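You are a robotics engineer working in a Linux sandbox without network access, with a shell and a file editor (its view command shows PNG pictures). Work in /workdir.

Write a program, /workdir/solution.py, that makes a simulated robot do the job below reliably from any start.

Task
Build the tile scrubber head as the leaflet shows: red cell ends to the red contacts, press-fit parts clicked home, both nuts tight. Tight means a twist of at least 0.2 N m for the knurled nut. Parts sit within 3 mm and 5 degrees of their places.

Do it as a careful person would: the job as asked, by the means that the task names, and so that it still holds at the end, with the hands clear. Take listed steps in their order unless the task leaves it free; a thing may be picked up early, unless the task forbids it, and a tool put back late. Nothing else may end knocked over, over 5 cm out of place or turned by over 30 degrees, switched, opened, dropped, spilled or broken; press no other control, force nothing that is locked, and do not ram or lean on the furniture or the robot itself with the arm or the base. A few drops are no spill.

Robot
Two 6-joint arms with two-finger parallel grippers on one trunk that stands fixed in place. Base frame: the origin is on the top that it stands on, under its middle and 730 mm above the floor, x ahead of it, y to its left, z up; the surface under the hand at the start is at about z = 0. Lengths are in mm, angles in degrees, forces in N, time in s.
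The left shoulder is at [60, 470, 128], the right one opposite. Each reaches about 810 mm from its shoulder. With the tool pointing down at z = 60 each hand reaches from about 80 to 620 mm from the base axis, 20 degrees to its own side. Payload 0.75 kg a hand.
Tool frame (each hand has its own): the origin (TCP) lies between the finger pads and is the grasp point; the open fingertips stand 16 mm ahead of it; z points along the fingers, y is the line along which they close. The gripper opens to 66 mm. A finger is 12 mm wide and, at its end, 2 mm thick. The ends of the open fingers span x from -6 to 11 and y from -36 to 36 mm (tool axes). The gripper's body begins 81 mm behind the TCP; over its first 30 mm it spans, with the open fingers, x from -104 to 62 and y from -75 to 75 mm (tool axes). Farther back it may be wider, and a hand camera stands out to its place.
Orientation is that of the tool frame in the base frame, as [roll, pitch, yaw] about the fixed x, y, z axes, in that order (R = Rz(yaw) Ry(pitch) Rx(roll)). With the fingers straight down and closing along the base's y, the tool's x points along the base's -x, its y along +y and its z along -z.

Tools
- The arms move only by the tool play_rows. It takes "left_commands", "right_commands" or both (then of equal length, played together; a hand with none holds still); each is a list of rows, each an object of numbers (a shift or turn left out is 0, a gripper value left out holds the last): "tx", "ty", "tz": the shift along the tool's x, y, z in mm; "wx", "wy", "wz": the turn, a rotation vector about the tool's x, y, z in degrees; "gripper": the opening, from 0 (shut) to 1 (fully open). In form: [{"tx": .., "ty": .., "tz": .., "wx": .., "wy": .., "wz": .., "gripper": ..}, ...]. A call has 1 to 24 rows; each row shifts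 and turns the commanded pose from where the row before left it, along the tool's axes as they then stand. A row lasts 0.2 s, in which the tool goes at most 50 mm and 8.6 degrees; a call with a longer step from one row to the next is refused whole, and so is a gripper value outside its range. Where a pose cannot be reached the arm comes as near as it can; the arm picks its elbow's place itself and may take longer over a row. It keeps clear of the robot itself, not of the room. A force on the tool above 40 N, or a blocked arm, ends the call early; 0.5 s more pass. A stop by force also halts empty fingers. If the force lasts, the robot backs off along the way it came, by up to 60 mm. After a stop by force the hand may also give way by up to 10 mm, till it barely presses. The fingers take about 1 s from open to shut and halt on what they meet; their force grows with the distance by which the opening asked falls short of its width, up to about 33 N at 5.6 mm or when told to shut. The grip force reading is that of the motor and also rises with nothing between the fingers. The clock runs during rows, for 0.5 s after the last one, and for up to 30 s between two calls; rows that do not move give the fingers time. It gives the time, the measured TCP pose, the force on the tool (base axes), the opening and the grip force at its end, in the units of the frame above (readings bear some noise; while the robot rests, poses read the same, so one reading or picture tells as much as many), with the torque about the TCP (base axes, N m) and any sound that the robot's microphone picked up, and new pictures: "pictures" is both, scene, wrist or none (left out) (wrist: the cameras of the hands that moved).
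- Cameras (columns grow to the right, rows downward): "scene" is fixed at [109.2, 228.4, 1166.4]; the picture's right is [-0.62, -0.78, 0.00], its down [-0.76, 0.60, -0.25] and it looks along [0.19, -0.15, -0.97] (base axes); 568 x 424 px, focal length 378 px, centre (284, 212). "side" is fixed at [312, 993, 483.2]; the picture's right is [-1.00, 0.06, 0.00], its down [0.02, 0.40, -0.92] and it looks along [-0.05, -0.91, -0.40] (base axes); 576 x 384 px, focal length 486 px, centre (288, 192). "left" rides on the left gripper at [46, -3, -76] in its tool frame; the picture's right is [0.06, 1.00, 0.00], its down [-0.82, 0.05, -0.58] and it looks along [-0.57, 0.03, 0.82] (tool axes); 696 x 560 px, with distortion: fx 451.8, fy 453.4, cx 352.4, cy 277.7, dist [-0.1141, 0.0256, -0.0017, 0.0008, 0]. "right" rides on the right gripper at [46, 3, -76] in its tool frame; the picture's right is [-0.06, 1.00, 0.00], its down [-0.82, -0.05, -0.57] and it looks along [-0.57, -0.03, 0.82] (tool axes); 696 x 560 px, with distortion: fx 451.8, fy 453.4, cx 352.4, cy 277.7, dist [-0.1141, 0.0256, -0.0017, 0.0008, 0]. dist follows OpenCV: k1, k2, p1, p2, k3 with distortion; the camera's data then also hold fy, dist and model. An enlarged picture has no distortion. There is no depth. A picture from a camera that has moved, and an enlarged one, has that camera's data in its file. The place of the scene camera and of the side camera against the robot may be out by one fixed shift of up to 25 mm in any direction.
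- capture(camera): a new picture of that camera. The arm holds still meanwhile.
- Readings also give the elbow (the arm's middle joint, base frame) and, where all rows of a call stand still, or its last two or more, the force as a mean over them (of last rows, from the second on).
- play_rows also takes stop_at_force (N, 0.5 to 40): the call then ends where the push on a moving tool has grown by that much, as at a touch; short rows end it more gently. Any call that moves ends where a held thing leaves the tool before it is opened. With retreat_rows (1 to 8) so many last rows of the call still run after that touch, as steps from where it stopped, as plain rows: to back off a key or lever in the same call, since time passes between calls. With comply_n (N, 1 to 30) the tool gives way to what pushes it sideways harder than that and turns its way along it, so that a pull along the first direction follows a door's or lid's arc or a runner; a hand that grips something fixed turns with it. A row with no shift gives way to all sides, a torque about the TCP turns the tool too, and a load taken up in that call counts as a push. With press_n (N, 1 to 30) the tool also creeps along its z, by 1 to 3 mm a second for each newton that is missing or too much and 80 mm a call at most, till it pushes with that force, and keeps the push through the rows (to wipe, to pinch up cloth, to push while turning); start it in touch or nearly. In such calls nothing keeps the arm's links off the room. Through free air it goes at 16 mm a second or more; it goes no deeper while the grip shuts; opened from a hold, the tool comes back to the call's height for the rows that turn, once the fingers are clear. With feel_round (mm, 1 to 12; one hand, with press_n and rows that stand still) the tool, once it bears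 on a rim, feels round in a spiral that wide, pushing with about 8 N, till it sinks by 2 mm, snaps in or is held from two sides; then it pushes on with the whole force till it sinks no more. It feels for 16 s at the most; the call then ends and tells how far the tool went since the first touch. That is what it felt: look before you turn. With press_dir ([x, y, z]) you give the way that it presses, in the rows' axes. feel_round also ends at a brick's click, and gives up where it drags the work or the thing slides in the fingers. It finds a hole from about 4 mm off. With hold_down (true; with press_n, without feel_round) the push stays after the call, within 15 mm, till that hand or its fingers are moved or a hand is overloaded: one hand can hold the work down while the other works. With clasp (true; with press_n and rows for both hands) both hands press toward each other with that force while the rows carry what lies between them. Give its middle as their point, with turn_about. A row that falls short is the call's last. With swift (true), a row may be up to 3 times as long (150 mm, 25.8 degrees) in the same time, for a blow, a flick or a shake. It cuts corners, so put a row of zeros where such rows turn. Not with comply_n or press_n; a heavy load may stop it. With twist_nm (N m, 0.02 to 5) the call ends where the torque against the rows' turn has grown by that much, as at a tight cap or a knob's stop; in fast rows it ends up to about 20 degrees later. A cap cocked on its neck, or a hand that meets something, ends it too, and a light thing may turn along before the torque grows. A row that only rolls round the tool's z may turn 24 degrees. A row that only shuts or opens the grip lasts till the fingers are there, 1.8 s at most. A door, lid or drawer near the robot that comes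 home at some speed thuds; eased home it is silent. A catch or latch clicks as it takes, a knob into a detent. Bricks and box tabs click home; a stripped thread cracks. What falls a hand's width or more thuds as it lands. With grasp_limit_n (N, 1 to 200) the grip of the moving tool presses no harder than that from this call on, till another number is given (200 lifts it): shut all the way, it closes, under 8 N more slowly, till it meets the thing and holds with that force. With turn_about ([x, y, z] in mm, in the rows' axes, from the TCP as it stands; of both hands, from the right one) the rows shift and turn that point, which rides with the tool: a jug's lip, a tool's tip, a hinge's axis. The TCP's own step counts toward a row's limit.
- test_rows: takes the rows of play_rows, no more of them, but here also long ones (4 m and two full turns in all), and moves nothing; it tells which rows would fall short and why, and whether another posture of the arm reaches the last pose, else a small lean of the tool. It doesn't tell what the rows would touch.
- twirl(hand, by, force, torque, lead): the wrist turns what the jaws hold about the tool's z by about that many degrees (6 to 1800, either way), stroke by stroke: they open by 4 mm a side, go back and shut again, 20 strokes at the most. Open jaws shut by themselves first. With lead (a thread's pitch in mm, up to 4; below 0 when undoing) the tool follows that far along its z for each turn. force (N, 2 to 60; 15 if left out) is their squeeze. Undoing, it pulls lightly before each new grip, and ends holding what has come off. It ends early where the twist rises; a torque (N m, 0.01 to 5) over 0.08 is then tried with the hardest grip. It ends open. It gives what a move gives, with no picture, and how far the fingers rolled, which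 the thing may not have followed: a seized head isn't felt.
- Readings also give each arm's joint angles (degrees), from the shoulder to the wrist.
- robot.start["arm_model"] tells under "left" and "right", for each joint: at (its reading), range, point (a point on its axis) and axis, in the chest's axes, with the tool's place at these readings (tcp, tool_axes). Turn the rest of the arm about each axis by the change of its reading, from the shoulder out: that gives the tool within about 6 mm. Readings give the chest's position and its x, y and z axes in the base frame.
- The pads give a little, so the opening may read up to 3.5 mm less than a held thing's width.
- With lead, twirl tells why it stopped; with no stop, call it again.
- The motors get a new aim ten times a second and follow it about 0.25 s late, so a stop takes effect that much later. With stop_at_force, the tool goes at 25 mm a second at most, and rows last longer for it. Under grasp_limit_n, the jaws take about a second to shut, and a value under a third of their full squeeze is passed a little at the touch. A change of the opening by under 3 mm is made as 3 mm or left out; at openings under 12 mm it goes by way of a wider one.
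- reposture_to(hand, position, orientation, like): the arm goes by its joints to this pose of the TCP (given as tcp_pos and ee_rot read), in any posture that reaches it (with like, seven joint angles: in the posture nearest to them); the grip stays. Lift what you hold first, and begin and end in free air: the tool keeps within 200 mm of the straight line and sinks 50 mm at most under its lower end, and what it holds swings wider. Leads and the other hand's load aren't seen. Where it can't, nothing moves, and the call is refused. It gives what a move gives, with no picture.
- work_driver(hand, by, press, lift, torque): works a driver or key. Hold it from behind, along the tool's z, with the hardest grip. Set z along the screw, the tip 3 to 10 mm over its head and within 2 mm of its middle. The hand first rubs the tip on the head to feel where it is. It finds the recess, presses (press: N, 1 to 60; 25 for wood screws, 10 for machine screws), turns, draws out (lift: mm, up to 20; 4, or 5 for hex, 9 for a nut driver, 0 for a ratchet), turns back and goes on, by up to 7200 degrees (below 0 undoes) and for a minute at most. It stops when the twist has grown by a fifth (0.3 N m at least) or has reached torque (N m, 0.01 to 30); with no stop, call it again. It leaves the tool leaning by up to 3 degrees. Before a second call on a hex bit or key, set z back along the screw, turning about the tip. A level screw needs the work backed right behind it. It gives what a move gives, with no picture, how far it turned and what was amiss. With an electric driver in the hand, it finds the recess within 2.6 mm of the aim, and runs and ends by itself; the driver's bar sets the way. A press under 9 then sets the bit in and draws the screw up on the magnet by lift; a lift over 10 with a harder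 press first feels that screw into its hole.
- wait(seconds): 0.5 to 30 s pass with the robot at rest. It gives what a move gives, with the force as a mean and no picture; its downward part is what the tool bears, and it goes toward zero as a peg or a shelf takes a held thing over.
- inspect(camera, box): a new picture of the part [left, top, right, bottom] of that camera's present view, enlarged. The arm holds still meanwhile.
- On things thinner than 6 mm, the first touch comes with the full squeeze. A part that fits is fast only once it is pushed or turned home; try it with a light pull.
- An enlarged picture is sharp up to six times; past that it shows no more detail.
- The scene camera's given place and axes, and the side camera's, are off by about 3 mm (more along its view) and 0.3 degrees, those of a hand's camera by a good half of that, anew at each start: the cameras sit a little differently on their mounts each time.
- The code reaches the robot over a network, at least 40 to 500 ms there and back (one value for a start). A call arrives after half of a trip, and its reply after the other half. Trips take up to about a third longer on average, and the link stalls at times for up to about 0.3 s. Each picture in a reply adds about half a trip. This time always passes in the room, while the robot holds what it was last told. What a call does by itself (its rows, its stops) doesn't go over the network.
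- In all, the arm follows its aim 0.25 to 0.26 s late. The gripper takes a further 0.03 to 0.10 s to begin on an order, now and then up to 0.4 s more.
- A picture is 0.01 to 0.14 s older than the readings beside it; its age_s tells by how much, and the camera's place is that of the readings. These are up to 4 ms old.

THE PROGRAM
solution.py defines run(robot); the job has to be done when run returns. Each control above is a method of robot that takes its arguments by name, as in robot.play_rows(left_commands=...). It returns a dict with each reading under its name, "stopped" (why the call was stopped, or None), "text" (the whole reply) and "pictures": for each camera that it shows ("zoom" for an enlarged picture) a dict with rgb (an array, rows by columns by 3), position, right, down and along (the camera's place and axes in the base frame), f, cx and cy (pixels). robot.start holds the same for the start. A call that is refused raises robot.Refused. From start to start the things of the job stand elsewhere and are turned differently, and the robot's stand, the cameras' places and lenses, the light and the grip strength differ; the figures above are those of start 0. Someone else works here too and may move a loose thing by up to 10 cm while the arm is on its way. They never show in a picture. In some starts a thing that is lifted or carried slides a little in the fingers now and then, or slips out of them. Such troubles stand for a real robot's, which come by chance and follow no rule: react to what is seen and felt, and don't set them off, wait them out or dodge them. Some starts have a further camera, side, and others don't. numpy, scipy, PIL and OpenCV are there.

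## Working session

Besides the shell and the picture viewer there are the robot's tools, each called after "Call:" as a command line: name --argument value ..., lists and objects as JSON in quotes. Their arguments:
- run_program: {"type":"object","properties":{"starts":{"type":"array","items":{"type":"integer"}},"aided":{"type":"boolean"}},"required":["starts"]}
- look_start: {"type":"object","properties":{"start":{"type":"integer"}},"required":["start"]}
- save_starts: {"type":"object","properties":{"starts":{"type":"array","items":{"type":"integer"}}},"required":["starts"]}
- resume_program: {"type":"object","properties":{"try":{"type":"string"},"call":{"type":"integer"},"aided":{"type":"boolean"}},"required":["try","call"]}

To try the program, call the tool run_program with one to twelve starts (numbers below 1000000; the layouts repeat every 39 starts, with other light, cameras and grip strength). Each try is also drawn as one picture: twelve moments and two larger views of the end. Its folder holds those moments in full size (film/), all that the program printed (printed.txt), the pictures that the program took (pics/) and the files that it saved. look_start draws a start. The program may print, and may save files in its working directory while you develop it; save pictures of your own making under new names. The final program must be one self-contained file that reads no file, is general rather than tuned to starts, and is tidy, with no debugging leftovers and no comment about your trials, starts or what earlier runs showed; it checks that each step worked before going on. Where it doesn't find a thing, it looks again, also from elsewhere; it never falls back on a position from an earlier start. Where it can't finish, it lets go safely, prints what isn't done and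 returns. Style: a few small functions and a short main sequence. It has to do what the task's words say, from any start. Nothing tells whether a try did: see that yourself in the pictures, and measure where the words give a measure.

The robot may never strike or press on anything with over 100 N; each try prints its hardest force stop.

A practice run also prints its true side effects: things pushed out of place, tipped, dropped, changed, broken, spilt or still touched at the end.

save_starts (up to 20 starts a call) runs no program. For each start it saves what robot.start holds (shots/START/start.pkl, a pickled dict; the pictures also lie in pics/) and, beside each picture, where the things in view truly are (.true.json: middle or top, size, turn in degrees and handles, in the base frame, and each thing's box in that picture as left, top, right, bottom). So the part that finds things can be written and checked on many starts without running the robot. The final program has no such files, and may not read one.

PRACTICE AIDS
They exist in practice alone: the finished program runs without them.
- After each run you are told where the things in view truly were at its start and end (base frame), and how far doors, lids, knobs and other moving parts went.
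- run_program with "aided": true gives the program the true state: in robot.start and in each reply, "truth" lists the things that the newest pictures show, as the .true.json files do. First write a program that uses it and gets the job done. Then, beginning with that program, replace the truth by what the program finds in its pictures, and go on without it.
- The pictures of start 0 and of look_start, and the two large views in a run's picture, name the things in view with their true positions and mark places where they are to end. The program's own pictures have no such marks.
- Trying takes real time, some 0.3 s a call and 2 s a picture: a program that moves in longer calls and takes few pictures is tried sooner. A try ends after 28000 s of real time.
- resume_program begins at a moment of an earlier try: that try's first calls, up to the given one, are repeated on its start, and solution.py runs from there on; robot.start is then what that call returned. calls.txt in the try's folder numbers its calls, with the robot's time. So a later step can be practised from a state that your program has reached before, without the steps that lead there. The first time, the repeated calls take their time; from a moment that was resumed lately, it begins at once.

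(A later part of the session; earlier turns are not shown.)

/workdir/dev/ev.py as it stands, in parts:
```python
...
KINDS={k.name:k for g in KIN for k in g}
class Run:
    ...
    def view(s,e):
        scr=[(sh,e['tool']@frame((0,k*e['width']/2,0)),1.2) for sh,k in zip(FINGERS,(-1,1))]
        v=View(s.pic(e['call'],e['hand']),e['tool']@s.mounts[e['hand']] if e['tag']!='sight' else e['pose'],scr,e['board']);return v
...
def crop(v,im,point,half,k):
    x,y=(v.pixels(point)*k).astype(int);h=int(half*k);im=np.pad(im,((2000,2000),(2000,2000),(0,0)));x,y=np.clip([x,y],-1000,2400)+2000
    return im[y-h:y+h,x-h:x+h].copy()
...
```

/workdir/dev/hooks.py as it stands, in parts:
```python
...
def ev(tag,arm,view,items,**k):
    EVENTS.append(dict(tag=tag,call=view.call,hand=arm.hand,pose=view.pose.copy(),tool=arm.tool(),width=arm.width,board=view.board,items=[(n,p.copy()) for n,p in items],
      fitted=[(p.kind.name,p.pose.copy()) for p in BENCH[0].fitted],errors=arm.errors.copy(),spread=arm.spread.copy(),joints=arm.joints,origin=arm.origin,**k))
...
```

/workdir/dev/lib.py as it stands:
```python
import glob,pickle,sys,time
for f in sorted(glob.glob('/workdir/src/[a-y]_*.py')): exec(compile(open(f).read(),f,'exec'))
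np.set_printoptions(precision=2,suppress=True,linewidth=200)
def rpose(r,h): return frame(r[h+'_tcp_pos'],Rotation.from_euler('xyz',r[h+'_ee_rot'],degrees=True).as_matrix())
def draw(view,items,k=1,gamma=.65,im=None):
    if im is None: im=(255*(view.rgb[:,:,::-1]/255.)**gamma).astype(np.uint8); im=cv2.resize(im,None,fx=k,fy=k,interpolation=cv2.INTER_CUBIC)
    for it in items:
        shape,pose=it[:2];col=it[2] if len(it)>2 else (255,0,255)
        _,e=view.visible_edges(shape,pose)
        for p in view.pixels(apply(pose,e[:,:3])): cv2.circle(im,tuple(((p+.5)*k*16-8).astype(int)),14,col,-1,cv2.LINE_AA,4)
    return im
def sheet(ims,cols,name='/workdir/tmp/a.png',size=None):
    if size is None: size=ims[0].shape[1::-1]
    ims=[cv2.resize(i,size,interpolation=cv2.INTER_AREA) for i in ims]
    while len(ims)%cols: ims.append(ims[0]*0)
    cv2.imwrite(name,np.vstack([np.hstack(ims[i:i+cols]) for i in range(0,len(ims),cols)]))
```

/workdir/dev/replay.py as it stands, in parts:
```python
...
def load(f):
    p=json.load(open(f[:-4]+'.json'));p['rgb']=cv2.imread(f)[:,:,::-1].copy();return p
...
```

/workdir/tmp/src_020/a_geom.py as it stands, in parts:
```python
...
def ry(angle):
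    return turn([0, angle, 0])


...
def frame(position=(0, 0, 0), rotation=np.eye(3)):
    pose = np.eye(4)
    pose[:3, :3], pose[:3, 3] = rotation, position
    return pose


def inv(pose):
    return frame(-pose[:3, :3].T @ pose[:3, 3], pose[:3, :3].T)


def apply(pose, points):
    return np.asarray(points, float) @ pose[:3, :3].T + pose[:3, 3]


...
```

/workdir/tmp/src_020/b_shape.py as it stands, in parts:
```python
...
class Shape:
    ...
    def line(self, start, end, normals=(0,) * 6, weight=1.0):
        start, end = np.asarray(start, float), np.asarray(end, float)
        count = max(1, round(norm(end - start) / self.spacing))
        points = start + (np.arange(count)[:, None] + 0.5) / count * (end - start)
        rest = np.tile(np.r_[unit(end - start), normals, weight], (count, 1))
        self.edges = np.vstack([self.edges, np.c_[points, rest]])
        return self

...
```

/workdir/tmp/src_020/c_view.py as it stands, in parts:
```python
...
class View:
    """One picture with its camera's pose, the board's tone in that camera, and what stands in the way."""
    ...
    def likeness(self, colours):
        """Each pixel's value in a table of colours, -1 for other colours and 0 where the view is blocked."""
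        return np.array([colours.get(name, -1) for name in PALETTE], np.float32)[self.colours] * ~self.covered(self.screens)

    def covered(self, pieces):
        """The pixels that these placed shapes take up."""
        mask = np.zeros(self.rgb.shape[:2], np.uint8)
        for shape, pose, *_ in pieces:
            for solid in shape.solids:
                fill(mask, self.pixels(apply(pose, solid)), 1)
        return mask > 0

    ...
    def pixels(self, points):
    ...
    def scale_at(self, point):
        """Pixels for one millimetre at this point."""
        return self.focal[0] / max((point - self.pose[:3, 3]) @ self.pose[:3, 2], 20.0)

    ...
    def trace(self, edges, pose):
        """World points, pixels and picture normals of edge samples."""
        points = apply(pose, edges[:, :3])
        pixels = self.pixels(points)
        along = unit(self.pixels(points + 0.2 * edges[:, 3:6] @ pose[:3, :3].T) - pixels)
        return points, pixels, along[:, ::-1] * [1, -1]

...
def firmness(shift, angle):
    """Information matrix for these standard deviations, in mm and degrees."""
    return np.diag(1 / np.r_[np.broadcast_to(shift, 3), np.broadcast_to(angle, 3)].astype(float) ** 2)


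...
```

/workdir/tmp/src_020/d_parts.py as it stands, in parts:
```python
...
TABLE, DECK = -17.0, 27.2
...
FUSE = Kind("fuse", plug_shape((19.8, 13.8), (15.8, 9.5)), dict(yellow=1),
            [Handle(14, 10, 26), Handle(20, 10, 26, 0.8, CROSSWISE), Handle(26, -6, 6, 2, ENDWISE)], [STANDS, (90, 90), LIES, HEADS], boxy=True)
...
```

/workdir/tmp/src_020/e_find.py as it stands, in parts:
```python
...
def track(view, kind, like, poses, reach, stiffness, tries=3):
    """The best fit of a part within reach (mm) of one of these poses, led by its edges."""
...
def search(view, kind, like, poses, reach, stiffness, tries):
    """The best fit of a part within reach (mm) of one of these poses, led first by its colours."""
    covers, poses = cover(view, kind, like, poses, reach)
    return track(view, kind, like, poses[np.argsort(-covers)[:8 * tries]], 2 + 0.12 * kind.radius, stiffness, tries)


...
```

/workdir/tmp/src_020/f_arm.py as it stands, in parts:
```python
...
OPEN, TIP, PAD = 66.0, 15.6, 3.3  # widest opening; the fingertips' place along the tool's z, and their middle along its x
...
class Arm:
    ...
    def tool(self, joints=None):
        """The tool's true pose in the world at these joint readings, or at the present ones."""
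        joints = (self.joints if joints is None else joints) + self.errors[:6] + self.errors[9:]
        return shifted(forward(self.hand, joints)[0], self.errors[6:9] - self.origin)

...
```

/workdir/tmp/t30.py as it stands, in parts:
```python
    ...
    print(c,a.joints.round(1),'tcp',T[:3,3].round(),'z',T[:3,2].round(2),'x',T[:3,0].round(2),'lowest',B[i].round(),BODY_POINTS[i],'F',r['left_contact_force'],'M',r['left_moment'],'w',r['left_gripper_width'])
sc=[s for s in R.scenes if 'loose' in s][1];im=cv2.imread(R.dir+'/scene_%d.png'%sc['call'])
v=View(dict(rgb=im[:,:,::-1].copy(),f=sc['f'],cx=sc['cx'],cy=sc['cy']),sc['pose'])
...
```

```bash
cd /workdir; cat > tmp/t42.py <<'EOF'
__name__='x'
exec(open('/workdir/dev/ev.py').read())
ims=[]
for name,calls in (('020:40',(42,44)),('020:45',(42,44)),('020:78',(41,43)),('020:44',(44,46)),('020:42',(45,47))):
    R=Run(name)
    for c in calls:
        E=[e for e in R.events if e['call']==c and e['tag']=='hold']
        if not E: continue
        e=E[0];v=R.view(e);tool=e['tool'];pose=e['prior'];pinch=tool@frame((PAD,0,TIP-6));K=FUSE;out=[]
        ang=lambda P:math.degrees(math.atan2(*(inv(tool)@P)[[0,2],2]*(1,-1)))
        fits=[]
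        for a in range(-18,19,3):
            s=pinch@frame(rotation=ry(a))@inv(pinch)@pose
            st=np.linalg.inv(np.kron(np.eye(2),tool[:3,:3])@np.linalg.inv(firmness((3,1,3),(1,0.3,1.5)))@np.kron(np.eye(2),tool[:3,:3]).T)
            like=v.likeness(K.colours)
            f=track(v,K,like,s[None],4,st);fits.append(f)
            out.append('%.0f:e%.0f/%.2f/m%.2f'%(ang(f.pose),f.evidence,f.score,f.merit))
        print(name,c,'prior %.0f got %.0f'%(ang(pose),ang(e['items'][0][1])),' '.join(out))
        b=max(fits,key=lambda f:f.evidence)
        for P in (e['items'][0][1],b.pose):
            im=draw(v,[(K.shape,P)],k=3);m=apply(P,K.middle);ims.append(cv2.resize(crop(v,im,m,1.3*K.radius*v.scale_at(m),3),(360,360)))
sheet(ims,4)
EOF
python3 tmp/t42.py | cut -c1-330
```

```text
020:40 42 prior 37 got 33 56:e29/0.57/m0.99 52:e28/0.60/m1.05 50:e26/0.60/m1.02 47:e28/0.64/m1.11 44:e23/0.57/m1.01 41:e32/0.71/m1.22 38:e32/0.80/m1.37 34:e27/0.70/m1.21 32:e31/0.75/m1.29 28:e28/0.84/m1.33 25:e22/0.80/m1.28 22:e22/0.81/m1.28 20:e28/0.83/m1.31
020:40 44 prior 33 got 29 51:e20/0.49/m0.85 47:e19/0.56/m1.06 44:e33/0.80/m1.41 41:e34/0.79/m1.39 39:e23/0.66/m1.13 36:e34/0.85/m1.41 33:e34/0.84/m1.47 29:e26/0.86/m1.41 27:e24/0.86/m1.38 24:e24/0.86/m1.38 21:e27/0.87/m1.41 17:e23/0.63/m1.11 15:e20/0.57/m1.01
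020:45 42 prior 38 got 33 55:e17/0.46/m0.79 53:e22/0.52/m0.88 50:e20/0.48/m0.87 46:e21/0.56/m1.03 43:e34/0.72/m1.33 41:e29/0.66/m1.17 38:e32/0.77/m1.32 34:e32/0.77/m1.34 32:e31/0.75/m1.30 29:e25/0.79/m1.31 26:e23/0.80/m1.28 23:e22/0.79/m1.27 20:e26/0.80/m1.29
020:45 44 prior 33 got 29 51:e20/0.49/m0.87 48:e20/0.53/m1.03 45:e33/0.77/m1.38 42:e35/0.77/m1.38 39:e27/0.72/m1.24 37:e33/0.81/m1.37 33:e34/0.83/m1.47 30:e27/0.83/m1.37 27:e25/0.85/m1.37 24:e24/0.85/m1.37 21:e27/0.85/m1.40 18:e19/0.56/m1.03 15:e20/0.57/m1.02
020:78 41 prior 38 got 33 55:e26/0.51/m0.89 53:e26/0.53/m0.93 50:e27/0.59/m1.04 47:e19/0.48/m0.89 44:e28/0.62/m1.10 41:e24/0.59/m1.07 38:e26/0.68/m1.17 34:e21/0.59/m1.08 32:e30/0.75/m1.30 29:e26/0.81/m1.32 26:e23/0.82/m1.31 23:e23/0.81/m1.31 20:e27/0.83/m1.36
020:78 43 prior 33 got 29 51:e26/0.57/m1.03 47:e32/0.71/m1.22 45:e35/0.81/m1.42 42:e35/0.80/m1.41 38:e35/0.84/m1.40 36:e29/0.74/m1.26 33:e34/0.82/m1.47 29:e28/0.83/m1.40 27:e25/0.85/m1.38 24:e25/0.85/m1.38 20:e28/0.86/m1.41 18:e18/0.56/m1.03 15:e19/0.56/m1.01
020:44 44 prior 38 got 38 55:e34/0.63/m1.14 53:e27/0.59/m1.04 50:e28/0.64/m1.08 47:e16/0.62/m0.98 44:e33/0.72/m1.34 41:e24/0.60/m1.10 38:e33/0.82/m1.41 34:e23/0.63/m1.15 31:e20/0.63/m1.11 30:e25/0.79/m1.30 26:e21/0.77/m1.26 22:e25/0.77/m1.28 20:e22/0.64/m1.13
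020:44 46 prior 38 got 37 56:e34/0.62/m1.05 53:e32/0.64/m1.04 50:e29/0.65/m1.10 48:e23/0.65/m1.06 44:e29/0.71/m1.21 41:e32/0.81/m1.39 38:e33/0.82/m1.37 36:e24/0.67/m1.14 32:e22/0.70/m1.15 30:e26/0.84/m1.38 26:e24/0.86/m1.37 23:e24/0.86/m1.36 21:e26/0.85/m1.39
020:42 45 prior 37 got 38 55:e36/0.62/m1.13 52:e27/0.59/m0.99 50:e26/0.61/m1.04 46:e22/0.61/m1.15 43:e37/0.78/m1.45 40:e21/0.59/m1.09 38:e34/0.82/m1.41 35:e19/0.57/m1.05 31:e17/0.57/m1.01 29:e25/0.83/m1.35 25:e23/0.82/m1.32 22:e22/0.81/m1.29 20:e25/0.80/m1.31
020:42 47 prior 38 got 37 55:e36/0.63/m1.07 52:e34/0.66/m1.06 49:e30/0.62/m1.08 46:e30/0.66/m1.16 44:e32/0.74/m1.27 41:e34/0.78/m1.37 37:e34/0.82/m1.37 36:e31/0.77/m1.30 32:e22/0.62/m1.10 29:e29/0.87/m1.43 26:e26/0.88/m1.42 23:e26/0.88/m1.42 20:e28/0.89/m1.44
```

View /workdir/tmp/a.png

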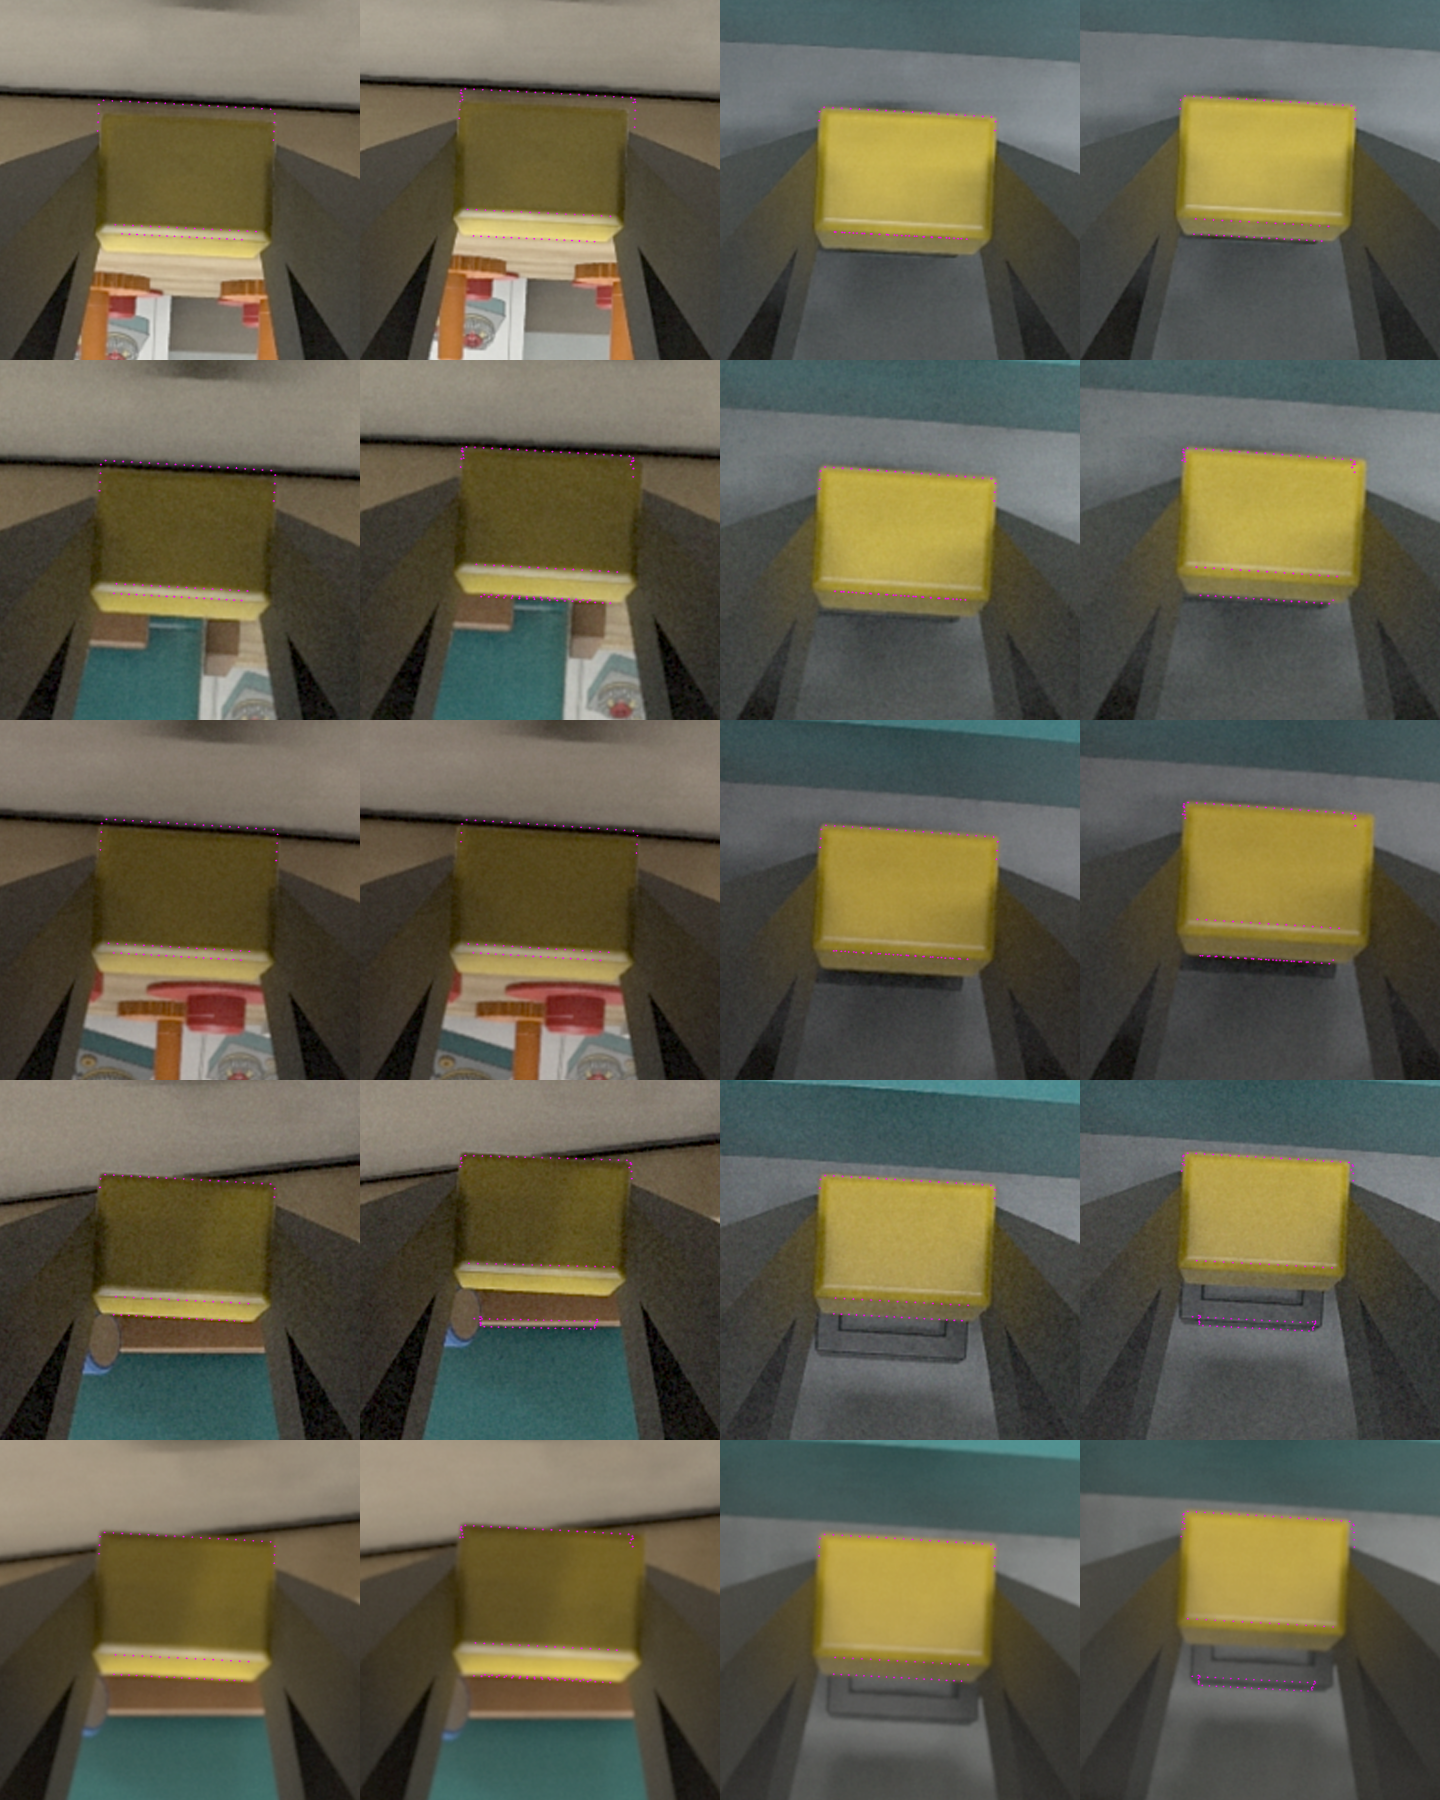

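```bash
cd /workdir; cat > tmp/t43.py <<'EOF'
__name__='x'
exec(open('/workdir/dev/ev.py').read())
def misfit(view,kind,like,pose):
    scale=view.scale_at(pose[:3,3]);inside=view.covered([(kind.rough,pose)])
    depth=cv2.distanceTransform(np.uint8(inside),cv2.DIST_L2,3)/scale;out=cv2.distanceTransform(np.uint8(~inside),cv2.DIST_L2,3)/scale
    return ((like>0)&(out>0.4)&(out<3)).sum()/scale**2,((like<0)&(depth>0.4)&(depth<3)).sum()/scale**2
ims=[]
for name,calls in (('020:40',(42,44,58)),('020:45',(42,44,58)),('020:78',(41,43)),('020:44',(44,46)),('020:42',(45,47)),('020:48',(48,49,57))):
    R=Run(name)
    for c in calls:
        E=[e for e in R.events if e['call']==c and e['tag'] in('hold','seated')]
        if not E: continue
        e=E[0];v=R.view(e);tool=e['tool'];K=KINDS[e['items'][0][0]];P=e['items'][0][1];like=v.likeness(K.colours)
        im=draw(v,[(K.shape,P)],k=3,im=cv2.resize(np.dstack([np.uint8(127+100*like)]*3),None,fx=3,fy=3));m=apply(P,K.middle);ims.append(cv2.resize(crop(v,im,m,1.3*K.radius*v.scale_at(m),3),(300,300)))
        if e['tag']=='seated': print(name,c,'seated',misfit(v,K,like,P));continue
        pose=e['prior'];pinch=tool@frame((PAD,0,TIP-6));out=[]
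        ang=lambda P:math.degrees(math.atan2(*(inv(tool)@P)[[0,2],2]*(1,-1)))
        for a in range(-15,16,3):
            s=pinch@frame(rotation=ry(a))@inv(pinch)@pose
            st=np.linalg.inv(np.kron(np.eye(2),tool[:3,:3])@np.linalg.inv(firmness((3,1,3),(1,0.3,1.5)))@np.kron(np.eye(2),tool[:3,:3]).T)
            f=track(v,K,like,s[None],4,st)
            out.append('%.0f:e%.0f/%.0f/%.0f'%(ang(f.pose),f.evidence,*misfit(v,K,like,f.pose)))
        print(name,c,'prior %.0f got %.0f'%(ang(pose),ang(P)),'%.0f/%.0f |'%misfit(v,K,like,P),' '.join(out))
sheet(ims,5)
EOF
python3 tmp/t43.py | cut -c1-330
```

```text
020:40 42 prior 37 got 33 46/66 | 52:e28/0/68 50:e26/0/66 47:e28/0/65 44:e23/0/53 41:e32/0/55 38:e32/0/7 34:e27/46/67 32:e31/51/61 28:e28/42/43 25:e22/49/26 22:e22/48/25
020:40 44 prior 33 got 29 3/1 | 47:e19/20/42 44:e33/7/39 41:e34/3/38 39:e23/0/37 36:e34/0/34 33:e34/9/0 29:e26/39/0 27:e24/4/0 24:e24/4/0 21:e27/4/1 17:e23/4/25
020:40 58 seated (np.float64(81.44084572514718), np.float64(37.93981735602456))
020:45 42 prior 38 got 33 54/55 | 53:e22/0/72 50:e20/0/56 46:e21/1/35 43:e34/2/13 41:e29/2/38 38:e32/1/12 34:e32/53/57 32:e31/56/51 29:e25/52/33 26:e23/53/31 23:e22/53/32
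020:45 44 prior 33 got 29 10/0 | 48:e20/19/40 45:e33/8/33 42:e35/3/33 39:e27/0/32 37:e33/0/30 33:e34/16/0 30:e27/9/0 27:e25/10/0 24:e24/10/0 21:e27/45/0 18:e19/43/19
020:45 58 seated (np.float64(80.56094912502537), np.float64(37.134526319498676))
020:78 41 prior 38 got 33 53/56 | 53:e26/0/76 50:e27/0/66 47:e19/0/45 44:e28/0/41 41:e24/0/36 38:e26/0/13 34:e21/41/58 32:e30/55/51 29:e26/52/30 26:e23/52/30 23:e23/52/30
020:78 43 prior 33 got 29 5/0 | 47:e32/1/65 45:e35/8/42 42:e35/4/41 38:e35/0/41 36:e29/0/33 33:e34/13/0 29:e28/5/0 27:e25/6/0 24:e25/6/0 20:e28/6/0 18:e18/41/16
020:44 44 prior 38 got 38 7/7 | 53:e27/0/66 50:e28/0/66 47:e16/54/70 44:e33/5/8 41:e24/8/31 38:e33/7/8 34:e23/63/45 31:e20/53/28 30:e25/58/27 26:e21/59/27 22:e25/58/28
020:44 46 prior 38 got 37 0/39 | 53:e32/1/76 50:e29/0/69 48:e23/0/66 44:e29/7/42 41:e32/3/41 38:e33/0/41 36:e24/0/29 32:e22/0/42 30:e26/0/0 26:e24/0/0 23:e24/0/0
020:42 45 prior 37 got 38 7/6 | 52:e27/0/71 50:e26/0/70 46:e22/19/9 43:e37/10/8 40:e21/7/6 38:e34/8/6 35:e19/31/27 31:e17/54/34 29:e25/63/33 25:e23/63/33 22:e22/63/32
020:42 47 prior 38 got 37 0/42 | 52:e34/2/78 49:e30/0/67 46:e30/0/66 44:e32/9/45 41:e34/4/45 37:e34/0/46 36:e31/0/36 32:e22/0/10 29:e29/0/0 26:e26/0/0 23:e26/0/0
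020:48 48 prior -30 got -30 0/86 | -15:e20/10/104 -18:e21/9/103 -21:e25/7/99 -24:e23/4/94 -28:e56/0/87 -30:e72/0/87 -33:e52/1/90 -36:e35/33/97 -39:e35/60/100 -42:e25/62/103 -45:e22/61/106
020:48 49 prior -30 got -29 0/124 | -15:e33/0/183 -18:e35/12/150 -22:e31/24/143 -23:e30/23/141 -28:e56/0/124 -29:e67/0/130 -32:e48/0/133 -35:e25/14/127 -39:e36/58/135 -42:e23/62/137 -45:e13/60/121
020:48 57 seated (np.float64(0.0), np.float64(45.38508945148838))
```

View /workdir/tmp/a.png

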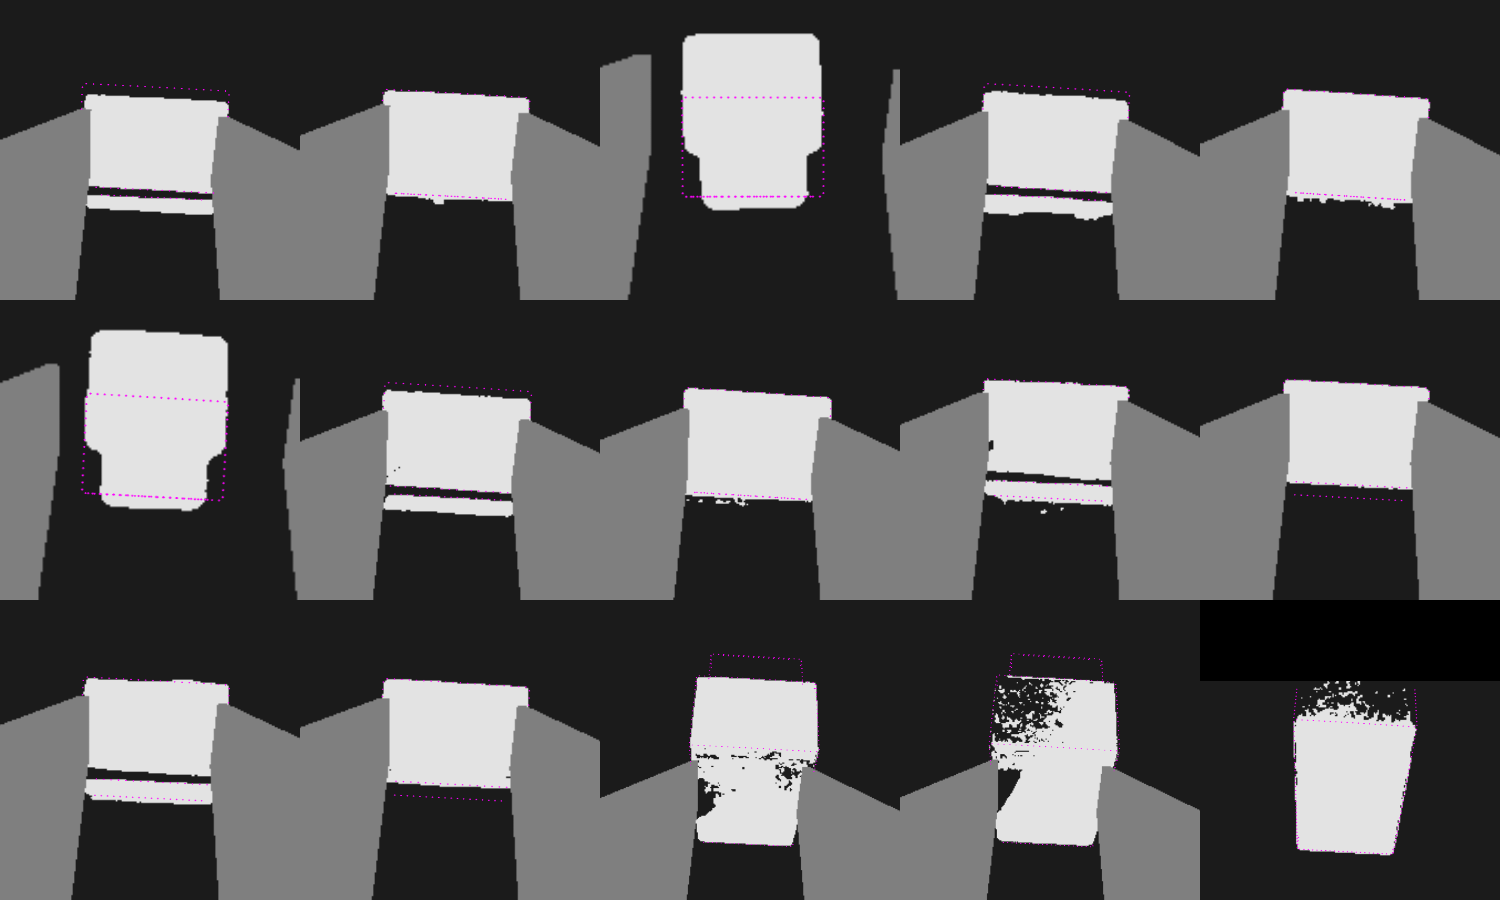

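```bash
cd /workdir; cat > tmp/t44.py <<'EOF'
import glob,os,re
for d in sorted(glob.glob('runs/01[5-9]_start*')+glob.glob('runs/020_start*')):
    if not os.path.exists(d+'/trace.txt'): continue
    T=open(d+'/trace.txt').read().split('\n');part=None;offs=[];out=[];pressed=False
    for i,l in enumerate(T):
        w=l.split()
        if ' PART ' in l: part=int(w[3])
        if part in (0,1):
            if '  off ' in l: last=re.findall(r'-?\d+\.\d*',l)[1:]
            if 'push 9 ' in l and not tamp: pre=last;pressed=True
            if 'place SEAT' in l: tamp=False;pressed=False
            if 'HEARD snap' in l: out.append('P%d %s snap'%(part,'tamp' if tamp else 'pre '+(pre[2] if pressed else 'early')))
            if 'SEEN' in l and pressed and not tamp: out.append('P%d pre %s post %s %s'%(part,pre[2],last[2],' '.join(w[2:])[:42]))
            if ' TAMP' in l: tamp=True
            if 'does not click' in l: out.append('NOCLICK')
    print(d[5:],' | '.join(out))
EOF
python3 tmp/t44.py | cut -c1-250
```

```text
015_start1 P0 pre -3.3 snap | P1 pre -2.1 post -2.1 SEEN s0.79 e81 [-0.4 0.1 3.3 0.5 -0.5 -0.6 | P1 tamp snap
015_start10 
015_start13 P0 pre 7.4 post 7.4 SEEN s0.39 e9 [ 0.1 -0.2 11.2 0.8 1.3 0.6] | P0 pre 7.4 post 7.4 UNSEEN s0.27 e4 [ 0.1 0.7 -1.2 -2.2 -0.6 - | P0 pre 7.6 post 7.6 UNSEEN s0.32 e5 [-0.8 -0.9 3.9 0.9 1.6 0.2 | P0 pre 7.6 post 7.6 UNSEEN s0.22 e-3 [ 1.2 
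015_start14 
015_start15 P0 pre -6.7 snap | P1 pre -2.6 snap
015_start16 
015_start17 
015_start18 
015_start3 P1 tamp snap
015_start5 P0 tamp snap | P1 tamp snap
015_start7 P0 pre 5.8 snap | P1 pre 4. post 4. SEEN s0.76 e77 [-0.2 0.1 3.1 0.7 -1.1 -0.4 | P1 tamp snap
015_start8 
016_start1 P0 pre -3.3 post -3.3 SEEN s0.68 e45 [-0.8 0.1 2.4 -1.3 0.3 -0.2 | P0 tamp snap | P1 pre -2.5 snap
016_start10 P0 pre -3.8 snap | P1 pre -3.2 snap
016_start13 P0 pre -5.8 snap | P1 pre 4.7 post 4.7 SEEN s0.74 e75 [ 0.4 -0.4 1.2 0.4 -1.7 0.3 | P1 tamp snap
016_start14 P0 pre -2.9 snap | P1 pre 6.8 snap
016_start15 P0 pre -7. snap | P1 pre -2.1 snap
016_start16 P0 pre -4.2 snap | P1 pre -2. snap
016_start17 P0 pre 7.3 snap | P1 pre -3.3 snap
016_start18 P0 pre 5.1 snap | P1 pre 6. snap
016_start3 P0 pre -2.2 snap | P1 pre -3.1 snap
016_start5 P0 pre -2.6 snap | P1 pre -2.6 snap
016_start7 P0 pre 4.9 snap | P1 pre -1.8 snap
016_start8 P0 pre -3.5 snap | P1 pre 6.2 snap
017_start1 
017_start15 
017_start18 
017_start3 
017_start5 
017_start7 
018_start20 P0 pre -3.7 snap | P1 pre -3.1 snap
018_start21 P0 pre -2.2 post -2.2 UNSEEN s0.32 e4 [ 1.3 0.2 6.3 -0.4 2. 0. ] | P0 pre -2.2 post -2.2 UNSEEN s0.20 e-4 [ 1.3 1.3 -0.2 -2.5 1.4 - | P0 pre -2.2 post -2.2 UNSEEN s0.18 e-6 [ 1.6 1.6 0.2 -1.1 -0.9 - | P0 pre -2.2 post -2.2 UNSEEN s0.22 e-
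018_start22 P0 pre -3.2 snap | P1 pre -2.9 post -2.9 SEEN s0.80 e62 [ 0.1 -0.1 0.5 -0.3 -0.6 0. | P1 tamp snap
018_start23 P0 pre -2.7 snap | P1 pre -2. snap
018_start24 P0 pre 5.1 snap | P1 pre -2.9 snap
018_start25 P0 pre -5.2 snap | P1 pre -2.5 snap
018_start26 P0 pre -7.3 snap | P1 pre 5.3 snap
018_start27 P0 pre -2.1 snap | P1 pre -3. post -3. SEEN s0.87 e69 [ 0. 0.5 4.6 -0.5 0.2 -0.1] | P1 tamp snap
018_start28 P0 pre -2. snap | P1 pre -4.3 snap
018_start29 P0 pre -2.4 snap | P1 pre -3.2 snap
018_start30 P0 pre 5.5 snap | P1 pre 2.8 snap
018_start31 P0 pre -2.9 snap | P1 pre -3.5 snap
019_start32 P0 pre 5.8 post 4.6 SEEN s0.79 e37 [-1.2 0.1 -2.9 -0.2 0.2 0.  | P0 tamp snap | P1 pre -2. snap
019_start33 P0 pre 3.7 snap | P1 pre 5.4 post 2.2 SEEN s0.70 e75 [-0.9 -0.2 1.2 0.1 3.1 -0.2 | P1 tamp snap
019_start34 P0 pre 6.6 snap | P1 pre -3.7 snap
019_start35 P0 pre 5.4 snap | P1 pre 5. post 4. SEEN s0.70 e95 [-0.1 -0.4 8. -0.8 2.5 0. ] | P1 tamp snap
019_start36 P0 pre -3.3 snap | P1 pre -3.4 snap
019_start37 
019_start38 P0 pre -3.5 snap | P1 pre -3.5 snap
019_start39 P0 pre 4.8 snap | P1 pre 3.9 post 3.9 SEEN s0.36 e18 [ 0.5 -1.1 2.2 -1.8 -1.1 -0 | NOCLICK | NOCLICK | P1 pre -4.5 post 4.9 SEEN s0.57 e36 [-1.2 -0.4 -0.3 -2.6 0.7 -0 | NOCLICK | NOCLICK | NOCLICK | P1 pre -3.2 snap
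019_start41 P0 pre 5.3 snap | P1 pre -3.9 snap
019_start43 P0 pre 5.4 snap | P1 pre -3.5 post 5.3 SEEN s0.47 e28 [ 0.6 -0.9 2.3 1.6 -3.3 -1. | P1 tamp snap
019_start60 P0 pre -2.8 snap | P1 pre -2.4 snap
019_start67 P0 pre 5.5 snap | P1 pre -3.4 snap
020_start40 P0 pre 7.5 post 7.4 SEEN s0.51 e16 [-0.9 0.1 2.7 -0.4 -0.5 2.4 | NOCLICK | P0 pre -3.8 snap | P1 pre -2.1 snap
020_start42 P0 pre 5.3 snap | P1 pre -2.9 snap
020_start44 P0 pre -3.2 snap | P1 pre -1.9 snap
020_start45 P0 pre 8.4 post 8.3 SEEN s0.46 e12 [-0.3 1. 2.6 1.8 -1.2 -0. ] | NOCLICK
020_start46 P0 pre 6. snap | P1 pre 5. snap
020_start47 P0 pre -2.4 snap | P1 pre 6.1 snap
020_start48 P0 pre 5.1 snap | P1 pre 6.2 post 5.2 SEEN s0.78 e61 [ 0.1 0. 4.7 0.9 -0.3 -0.2] | NOCLICK | P1 tamp snap
020_start49 P0 pre -3.5 snap | P1 pre -2. snap
020_start50 P0 pre 4.7 post 2.3 SEEN s0.72 e39 [ 0.1 0.1 4.1 0. 0.3 -0.2] | P0 tamp snap | P1 pre 5.2 snap
020_start76 P0 pre 5.3 snap | P1 pre 8.1 post 8. SEEN s0.51 e29 [-0.2 -0.2 3.5 0.5 -0.8 0.4 | P1 tamp snap
020_start78 P0 pre 5.5 snap | P1 pre 5.2 snap
020_start80 P0 pre -2.5 snap | P1 pre 6.2 post 3.5 SEEN s0.80 e56 [-0.2 0.2 2.7 2.2 1. -0.3] | P1 tamp snap
```

```bash
cd /workdir; cat > tmp/t45.py <<'EOF'
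__name__='x'
exec(open('/workdir/dev/ev.py').read())
import os
for d in sorted(glob.glob('runs/01[2-9]_start*')+glob.glob('runs/020_start*')):
    if not os.path.exists(d+'/trace.txt'): continue
    T=open(d+'/trace.txt').read().split('\n');part=None
    for i,l in enumerate(T):
        w=l.split()
        if ' PART ' in l: part=' '.join(w[3:5])
        if 'fingers 0 ->' in l: grip=int(w[0]);tg=float(w[1])
        if 'left the tool' in l and 'STOPPED' in l:
            L=pickle.load(open(d+'/log.pkl','rb'));h='left' if 'left hand' in l else 'right';c=int(w[0])
            p0,p1=(np.array(L['calls'][k-1][2][h+'_tcp_pos']) for k in (grip,c))
            nxt=[x for x in T[i:] if ' sight ' in x and 'True' in x][:1]
            print(d[5:],part,'calls',c-grip,'dt %.0f'%(float(w[1])-tg),'from',p0.round(),'by',(p1-p0).round(),re.search(r'tilt \d+ \[.*?\]',nxt[0]).group(0) if nxt else '')
EOF
python3 tmp/t45.py | cut -c1-250
```

```text
012_start0 knurled nut calls 31 dt 112 from [ 245. -172.   36.] by [112. 175.  58.] tilt 0 [ -2.7 432.1   7.2]
012_start0 knurled nut calls 35 dt 136 from [391. 438.  36.] by [  71. -422.   62.] 
012_start1 knurled nut calls 26 dt 105 from [185.  14.  19.] by [158. -54.  78.] tilt 0 [-144.6 -214.2    7. ]
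012_start1 knurled nut calls 36 dt 118 from [185.  14.  19.] by [167. -56.  79.] tilt 0 [-144.6 -214.2    7. ]
012_start13 motor [26.9 calls 2 dt 6 from [136.  18.  38.] by [183. -21. 139.] tilt 90 [-123.9   60.5   12.9]
013_start1 10 sole calls 2 dt 4 from [276. 322.  39.] by [ 22. -18.  70.] tilt 0 [-144.  -213.8    7. ]
013_start3 14 driving calls 2 dt 7 from [ 329. -214.   40.] by [ 67. 154. 102.] tilt 0 [  78.9 -215.4   14.6]
014_start11 2 motor calls 2 dt 4 from [190. -63.  35.] by [ 26.  -1. 124.] tilt 90 [-249.3   24.4   -3.1]
014_start12 2 motor calls 2 dt 7 from [ 174. -116.   17.] by [ 75.  51. 122.] tilt 90 [-190.1  -39.4   -2.9]
014_start16 12 knurled calls 41 dt 128 from [ 239. -127.   38.] by [194. 135.  64.] tilt 0 [56.1 -0.  67.7]
015_start10 12 knurled calls 92 dt 328 from [238. 142.  37.] by [ 225. -170.   77.] 
015_start14 11 knurled calls 34 dt 131 from [175. -42.  20.] by [158.  65.  84.] tilt 90 [-172.5 -231.5   -3.8]
015_start14 12 knurled calls 18 dt 61 from [ 177. -137.   18.] by [269. 141.  98.] 
015_start14 12 knurled calls 73 dt 216 from [ 177. -137.   18.] by [263. 158.  88.] 
015_start15 3 cell calls 1 dt 3 from [268.  52.  41.] by [-1.  2. 23.] tilt 90 [-121.8   58.5   12.8]
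015_start16 11 knurled calls 39 dt 156 from [274. 150.  37.] by [  59. -156.   68.] tilt 0 [-156.4 -135.4    7.1]
015_start16 11 knurled calls 74 dt 273 from [274. 150.  37.] by [  67. -157.   71.] tilt 0 [-156.4 -135.4    7.1]
015_start16 11 knurled calls 110 dt 386 from [274. 150.  37.] by [  75. -153.   71.] tilt 0 [-156.4 -135.4    7.1]
015_start16 12 knurled calls 43 dt 147 from [ 237. -123.   37.] by [198. 140.  70.] 
015_start17 11 knurled calls 34 dt 142 from [ 172. -109.   15.] by [194. 109.  84.] tilt 180 [-198.6 -242.6  -10. ]
015_start17 11 knurled calls 67 dt 238 from [ 17. 207. 239.] by [ 324. -215. -128.] tilt 180 [-198.6 -242.6  -10. ]
015_start17 12 knurled calls 70 dt 240 from [ 183. -138.   22.] by [266. 147.  94.] 
015_start17 12 knurled calls 71 dt 241 from [ 183. -138.   22.] by [266. 146.  95.] 
015_start18 11 knurled calls 39 dt 168 from [269. 151.  35.] by [  64. -159.   72.] tilt 0 [-155.6 -140.9    7.1]
015_start18 11 knurled calls 79 dt 306 from [269. 151.  35.] by [  65. -160.   71.] tilt 0 [-155.6 -140.9    7.1]
015_start18 11 knurled calls 115 dt 419 from [269. 151.  35.] by [  69. -158.   71.] tilt 0 [-155.6 -140.9    7.1]
015_start18 12 knurled calls 2 dt 5 from [ 241. -138.   38.] by [42. 47. 88.] tilt 0 [-150.9 -132.2    6.9]
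015_start8 11 knurled calls 46 dt 176 from [ 268. -124.   37.] by [ 86. 136.  72.] tilt 0 [-138.2  138.7    6.9]
016_start14 12 knurled calls 84 dt 197 from [178. -60.  16.] by [259.  60.  94.] tilt 0 [ -68.1 -216.     8.1]
016_start15 12 knurled calls 15 dt 50 from [ 17. 204. 234.] by [ 447. -186. -125.] 
016_start15 12 knurled calls 37 dt 87 from [ 17. 204. 234.] by [ 438. -188. -124.] 
016_start15 12 knurled calls 85 dt 180 from [ 17. 204. 234.] by [ 425. -206. -117.] 
016_start16 12 knurled calls 56 dt 116 from [ 246. -123.   34.] by [194. 130.  76.] tilt 0 [-111.7 -243.3    8. ]
016_start16 15 brush calls 2 dt 5 from [ 458. -168.   51.] by [ 4. 10. 70.] tilt 0 [  70.9 -206.    14.6]
016_start17 3 cell calls 2 dt 5 from [274.  64.  44.] by [17. -6. 62.] tilt 90 [-120.7   55.3   12.9]
016_start3 11 knurled calls 2 dt 6 from [288. 156.  39.] by [ 41. -94. 112.] tilt 138 [-100.1   75.4   13.1]
016_start3 12 knurled calls 10 dt 30 from [185. -52.  21.] by [283.  82.  86.] tilt 25 [54.6  1.2 76.6]
016_start5 12 knurled calls 9 dt 32 from [262. 140.  37.] by [ 204. -118.   68.] tilt 0 [ -67.5 -215.4    8.2]
016_start8 12 knurled calls 44 dt 115 from [257. 149.  36.] by [ 184. -142.   78.] tilt 0 [ -69.2 -216.4    8. ]
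017_start3 12 knurled calls 1 dt 3 from [ 185. -144.   26.] by [-0.  1. 23.] tilt 90 [-211.7 -151.9   -3.6]
018_start25 14 driving calls 2 dt 5 from [ 210. -350.   41.] by [45. 53. 64.] tilt 0 [-106.2 -335.1    8. ]
018_start25 15 brush calls 2 dt 5 from [ 445. -167.   51.] by [ 1.  2. 95.] tilt 0 [ 106.3 -200.5   14.6]
020_start42 2 motor calls 2 dt 5 from [547. 331.  41.] by [ -7.   1. 187.] 
020_start47 11 knurled calls 2 dt 8 from [ 272. -119.   37.] by [ 48.  98. 126.] tilt 146 [-100.8  -48.3   11.5]
020_start49 2 motor calls 2 dt 6 from [192.  68.  33.] by [ 33.  -2. 119.] 
020_start50 2 motor calls 2 dt 5 from [498. 389.  40.] by [-41. -80. 122.] tilt 90 [ 65.7 408.4  13.8]
```

```bash
cd /workdir; cat > tmp/t46.py <<'EOF'
__name__='x'
exec(open('/workdir/dev/ev.py').read())
ims=[]
for name,call in (('020:42',95),('020:49',117)):
    R=Run(name);s=[s for s in R.scenes if s['call']==call][0]
    v=View(dict(rgb=cv2.imread(R.dir+'/scene_%d.png'%call)[:,:,::-1].copy(),f=s['f'],cx=s['cx'],cy=s['cy']),s['pose'],board=s['board'])
    print(v.size,s['pose'][:3,3])
    # top view of the table
    X,Y=np.meshgrid(np.arange(400,-500,-1.),np.arange(700,-700,-1.),indexing='ij')
    px=v.pixels(np.dstack([X,Y,0*X+TABLE])).astype(np.float32)
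    im=(255*(cv2.remap(v.rgb,px,None,cv2.INTER_LINEAR)[:,:,::-1]/255.)**.7).astype(np.uint8)
    for x in range(-400,400,100): cv2.line(im,(0,400-x),(40,400-x),(0,0,255));cv2.putText(im,str(x),(44,404-x),0,.6,(0,0,255),2)
    ims.append(im)
sheet(ims,1,size=(1400,900))
EOF
python3 tmp/t46.py
```

```text
[1737 1422] [-410.32 -298.25 1417.28]
[1811 1540] [  72.51  -94.35 1161.44]
```

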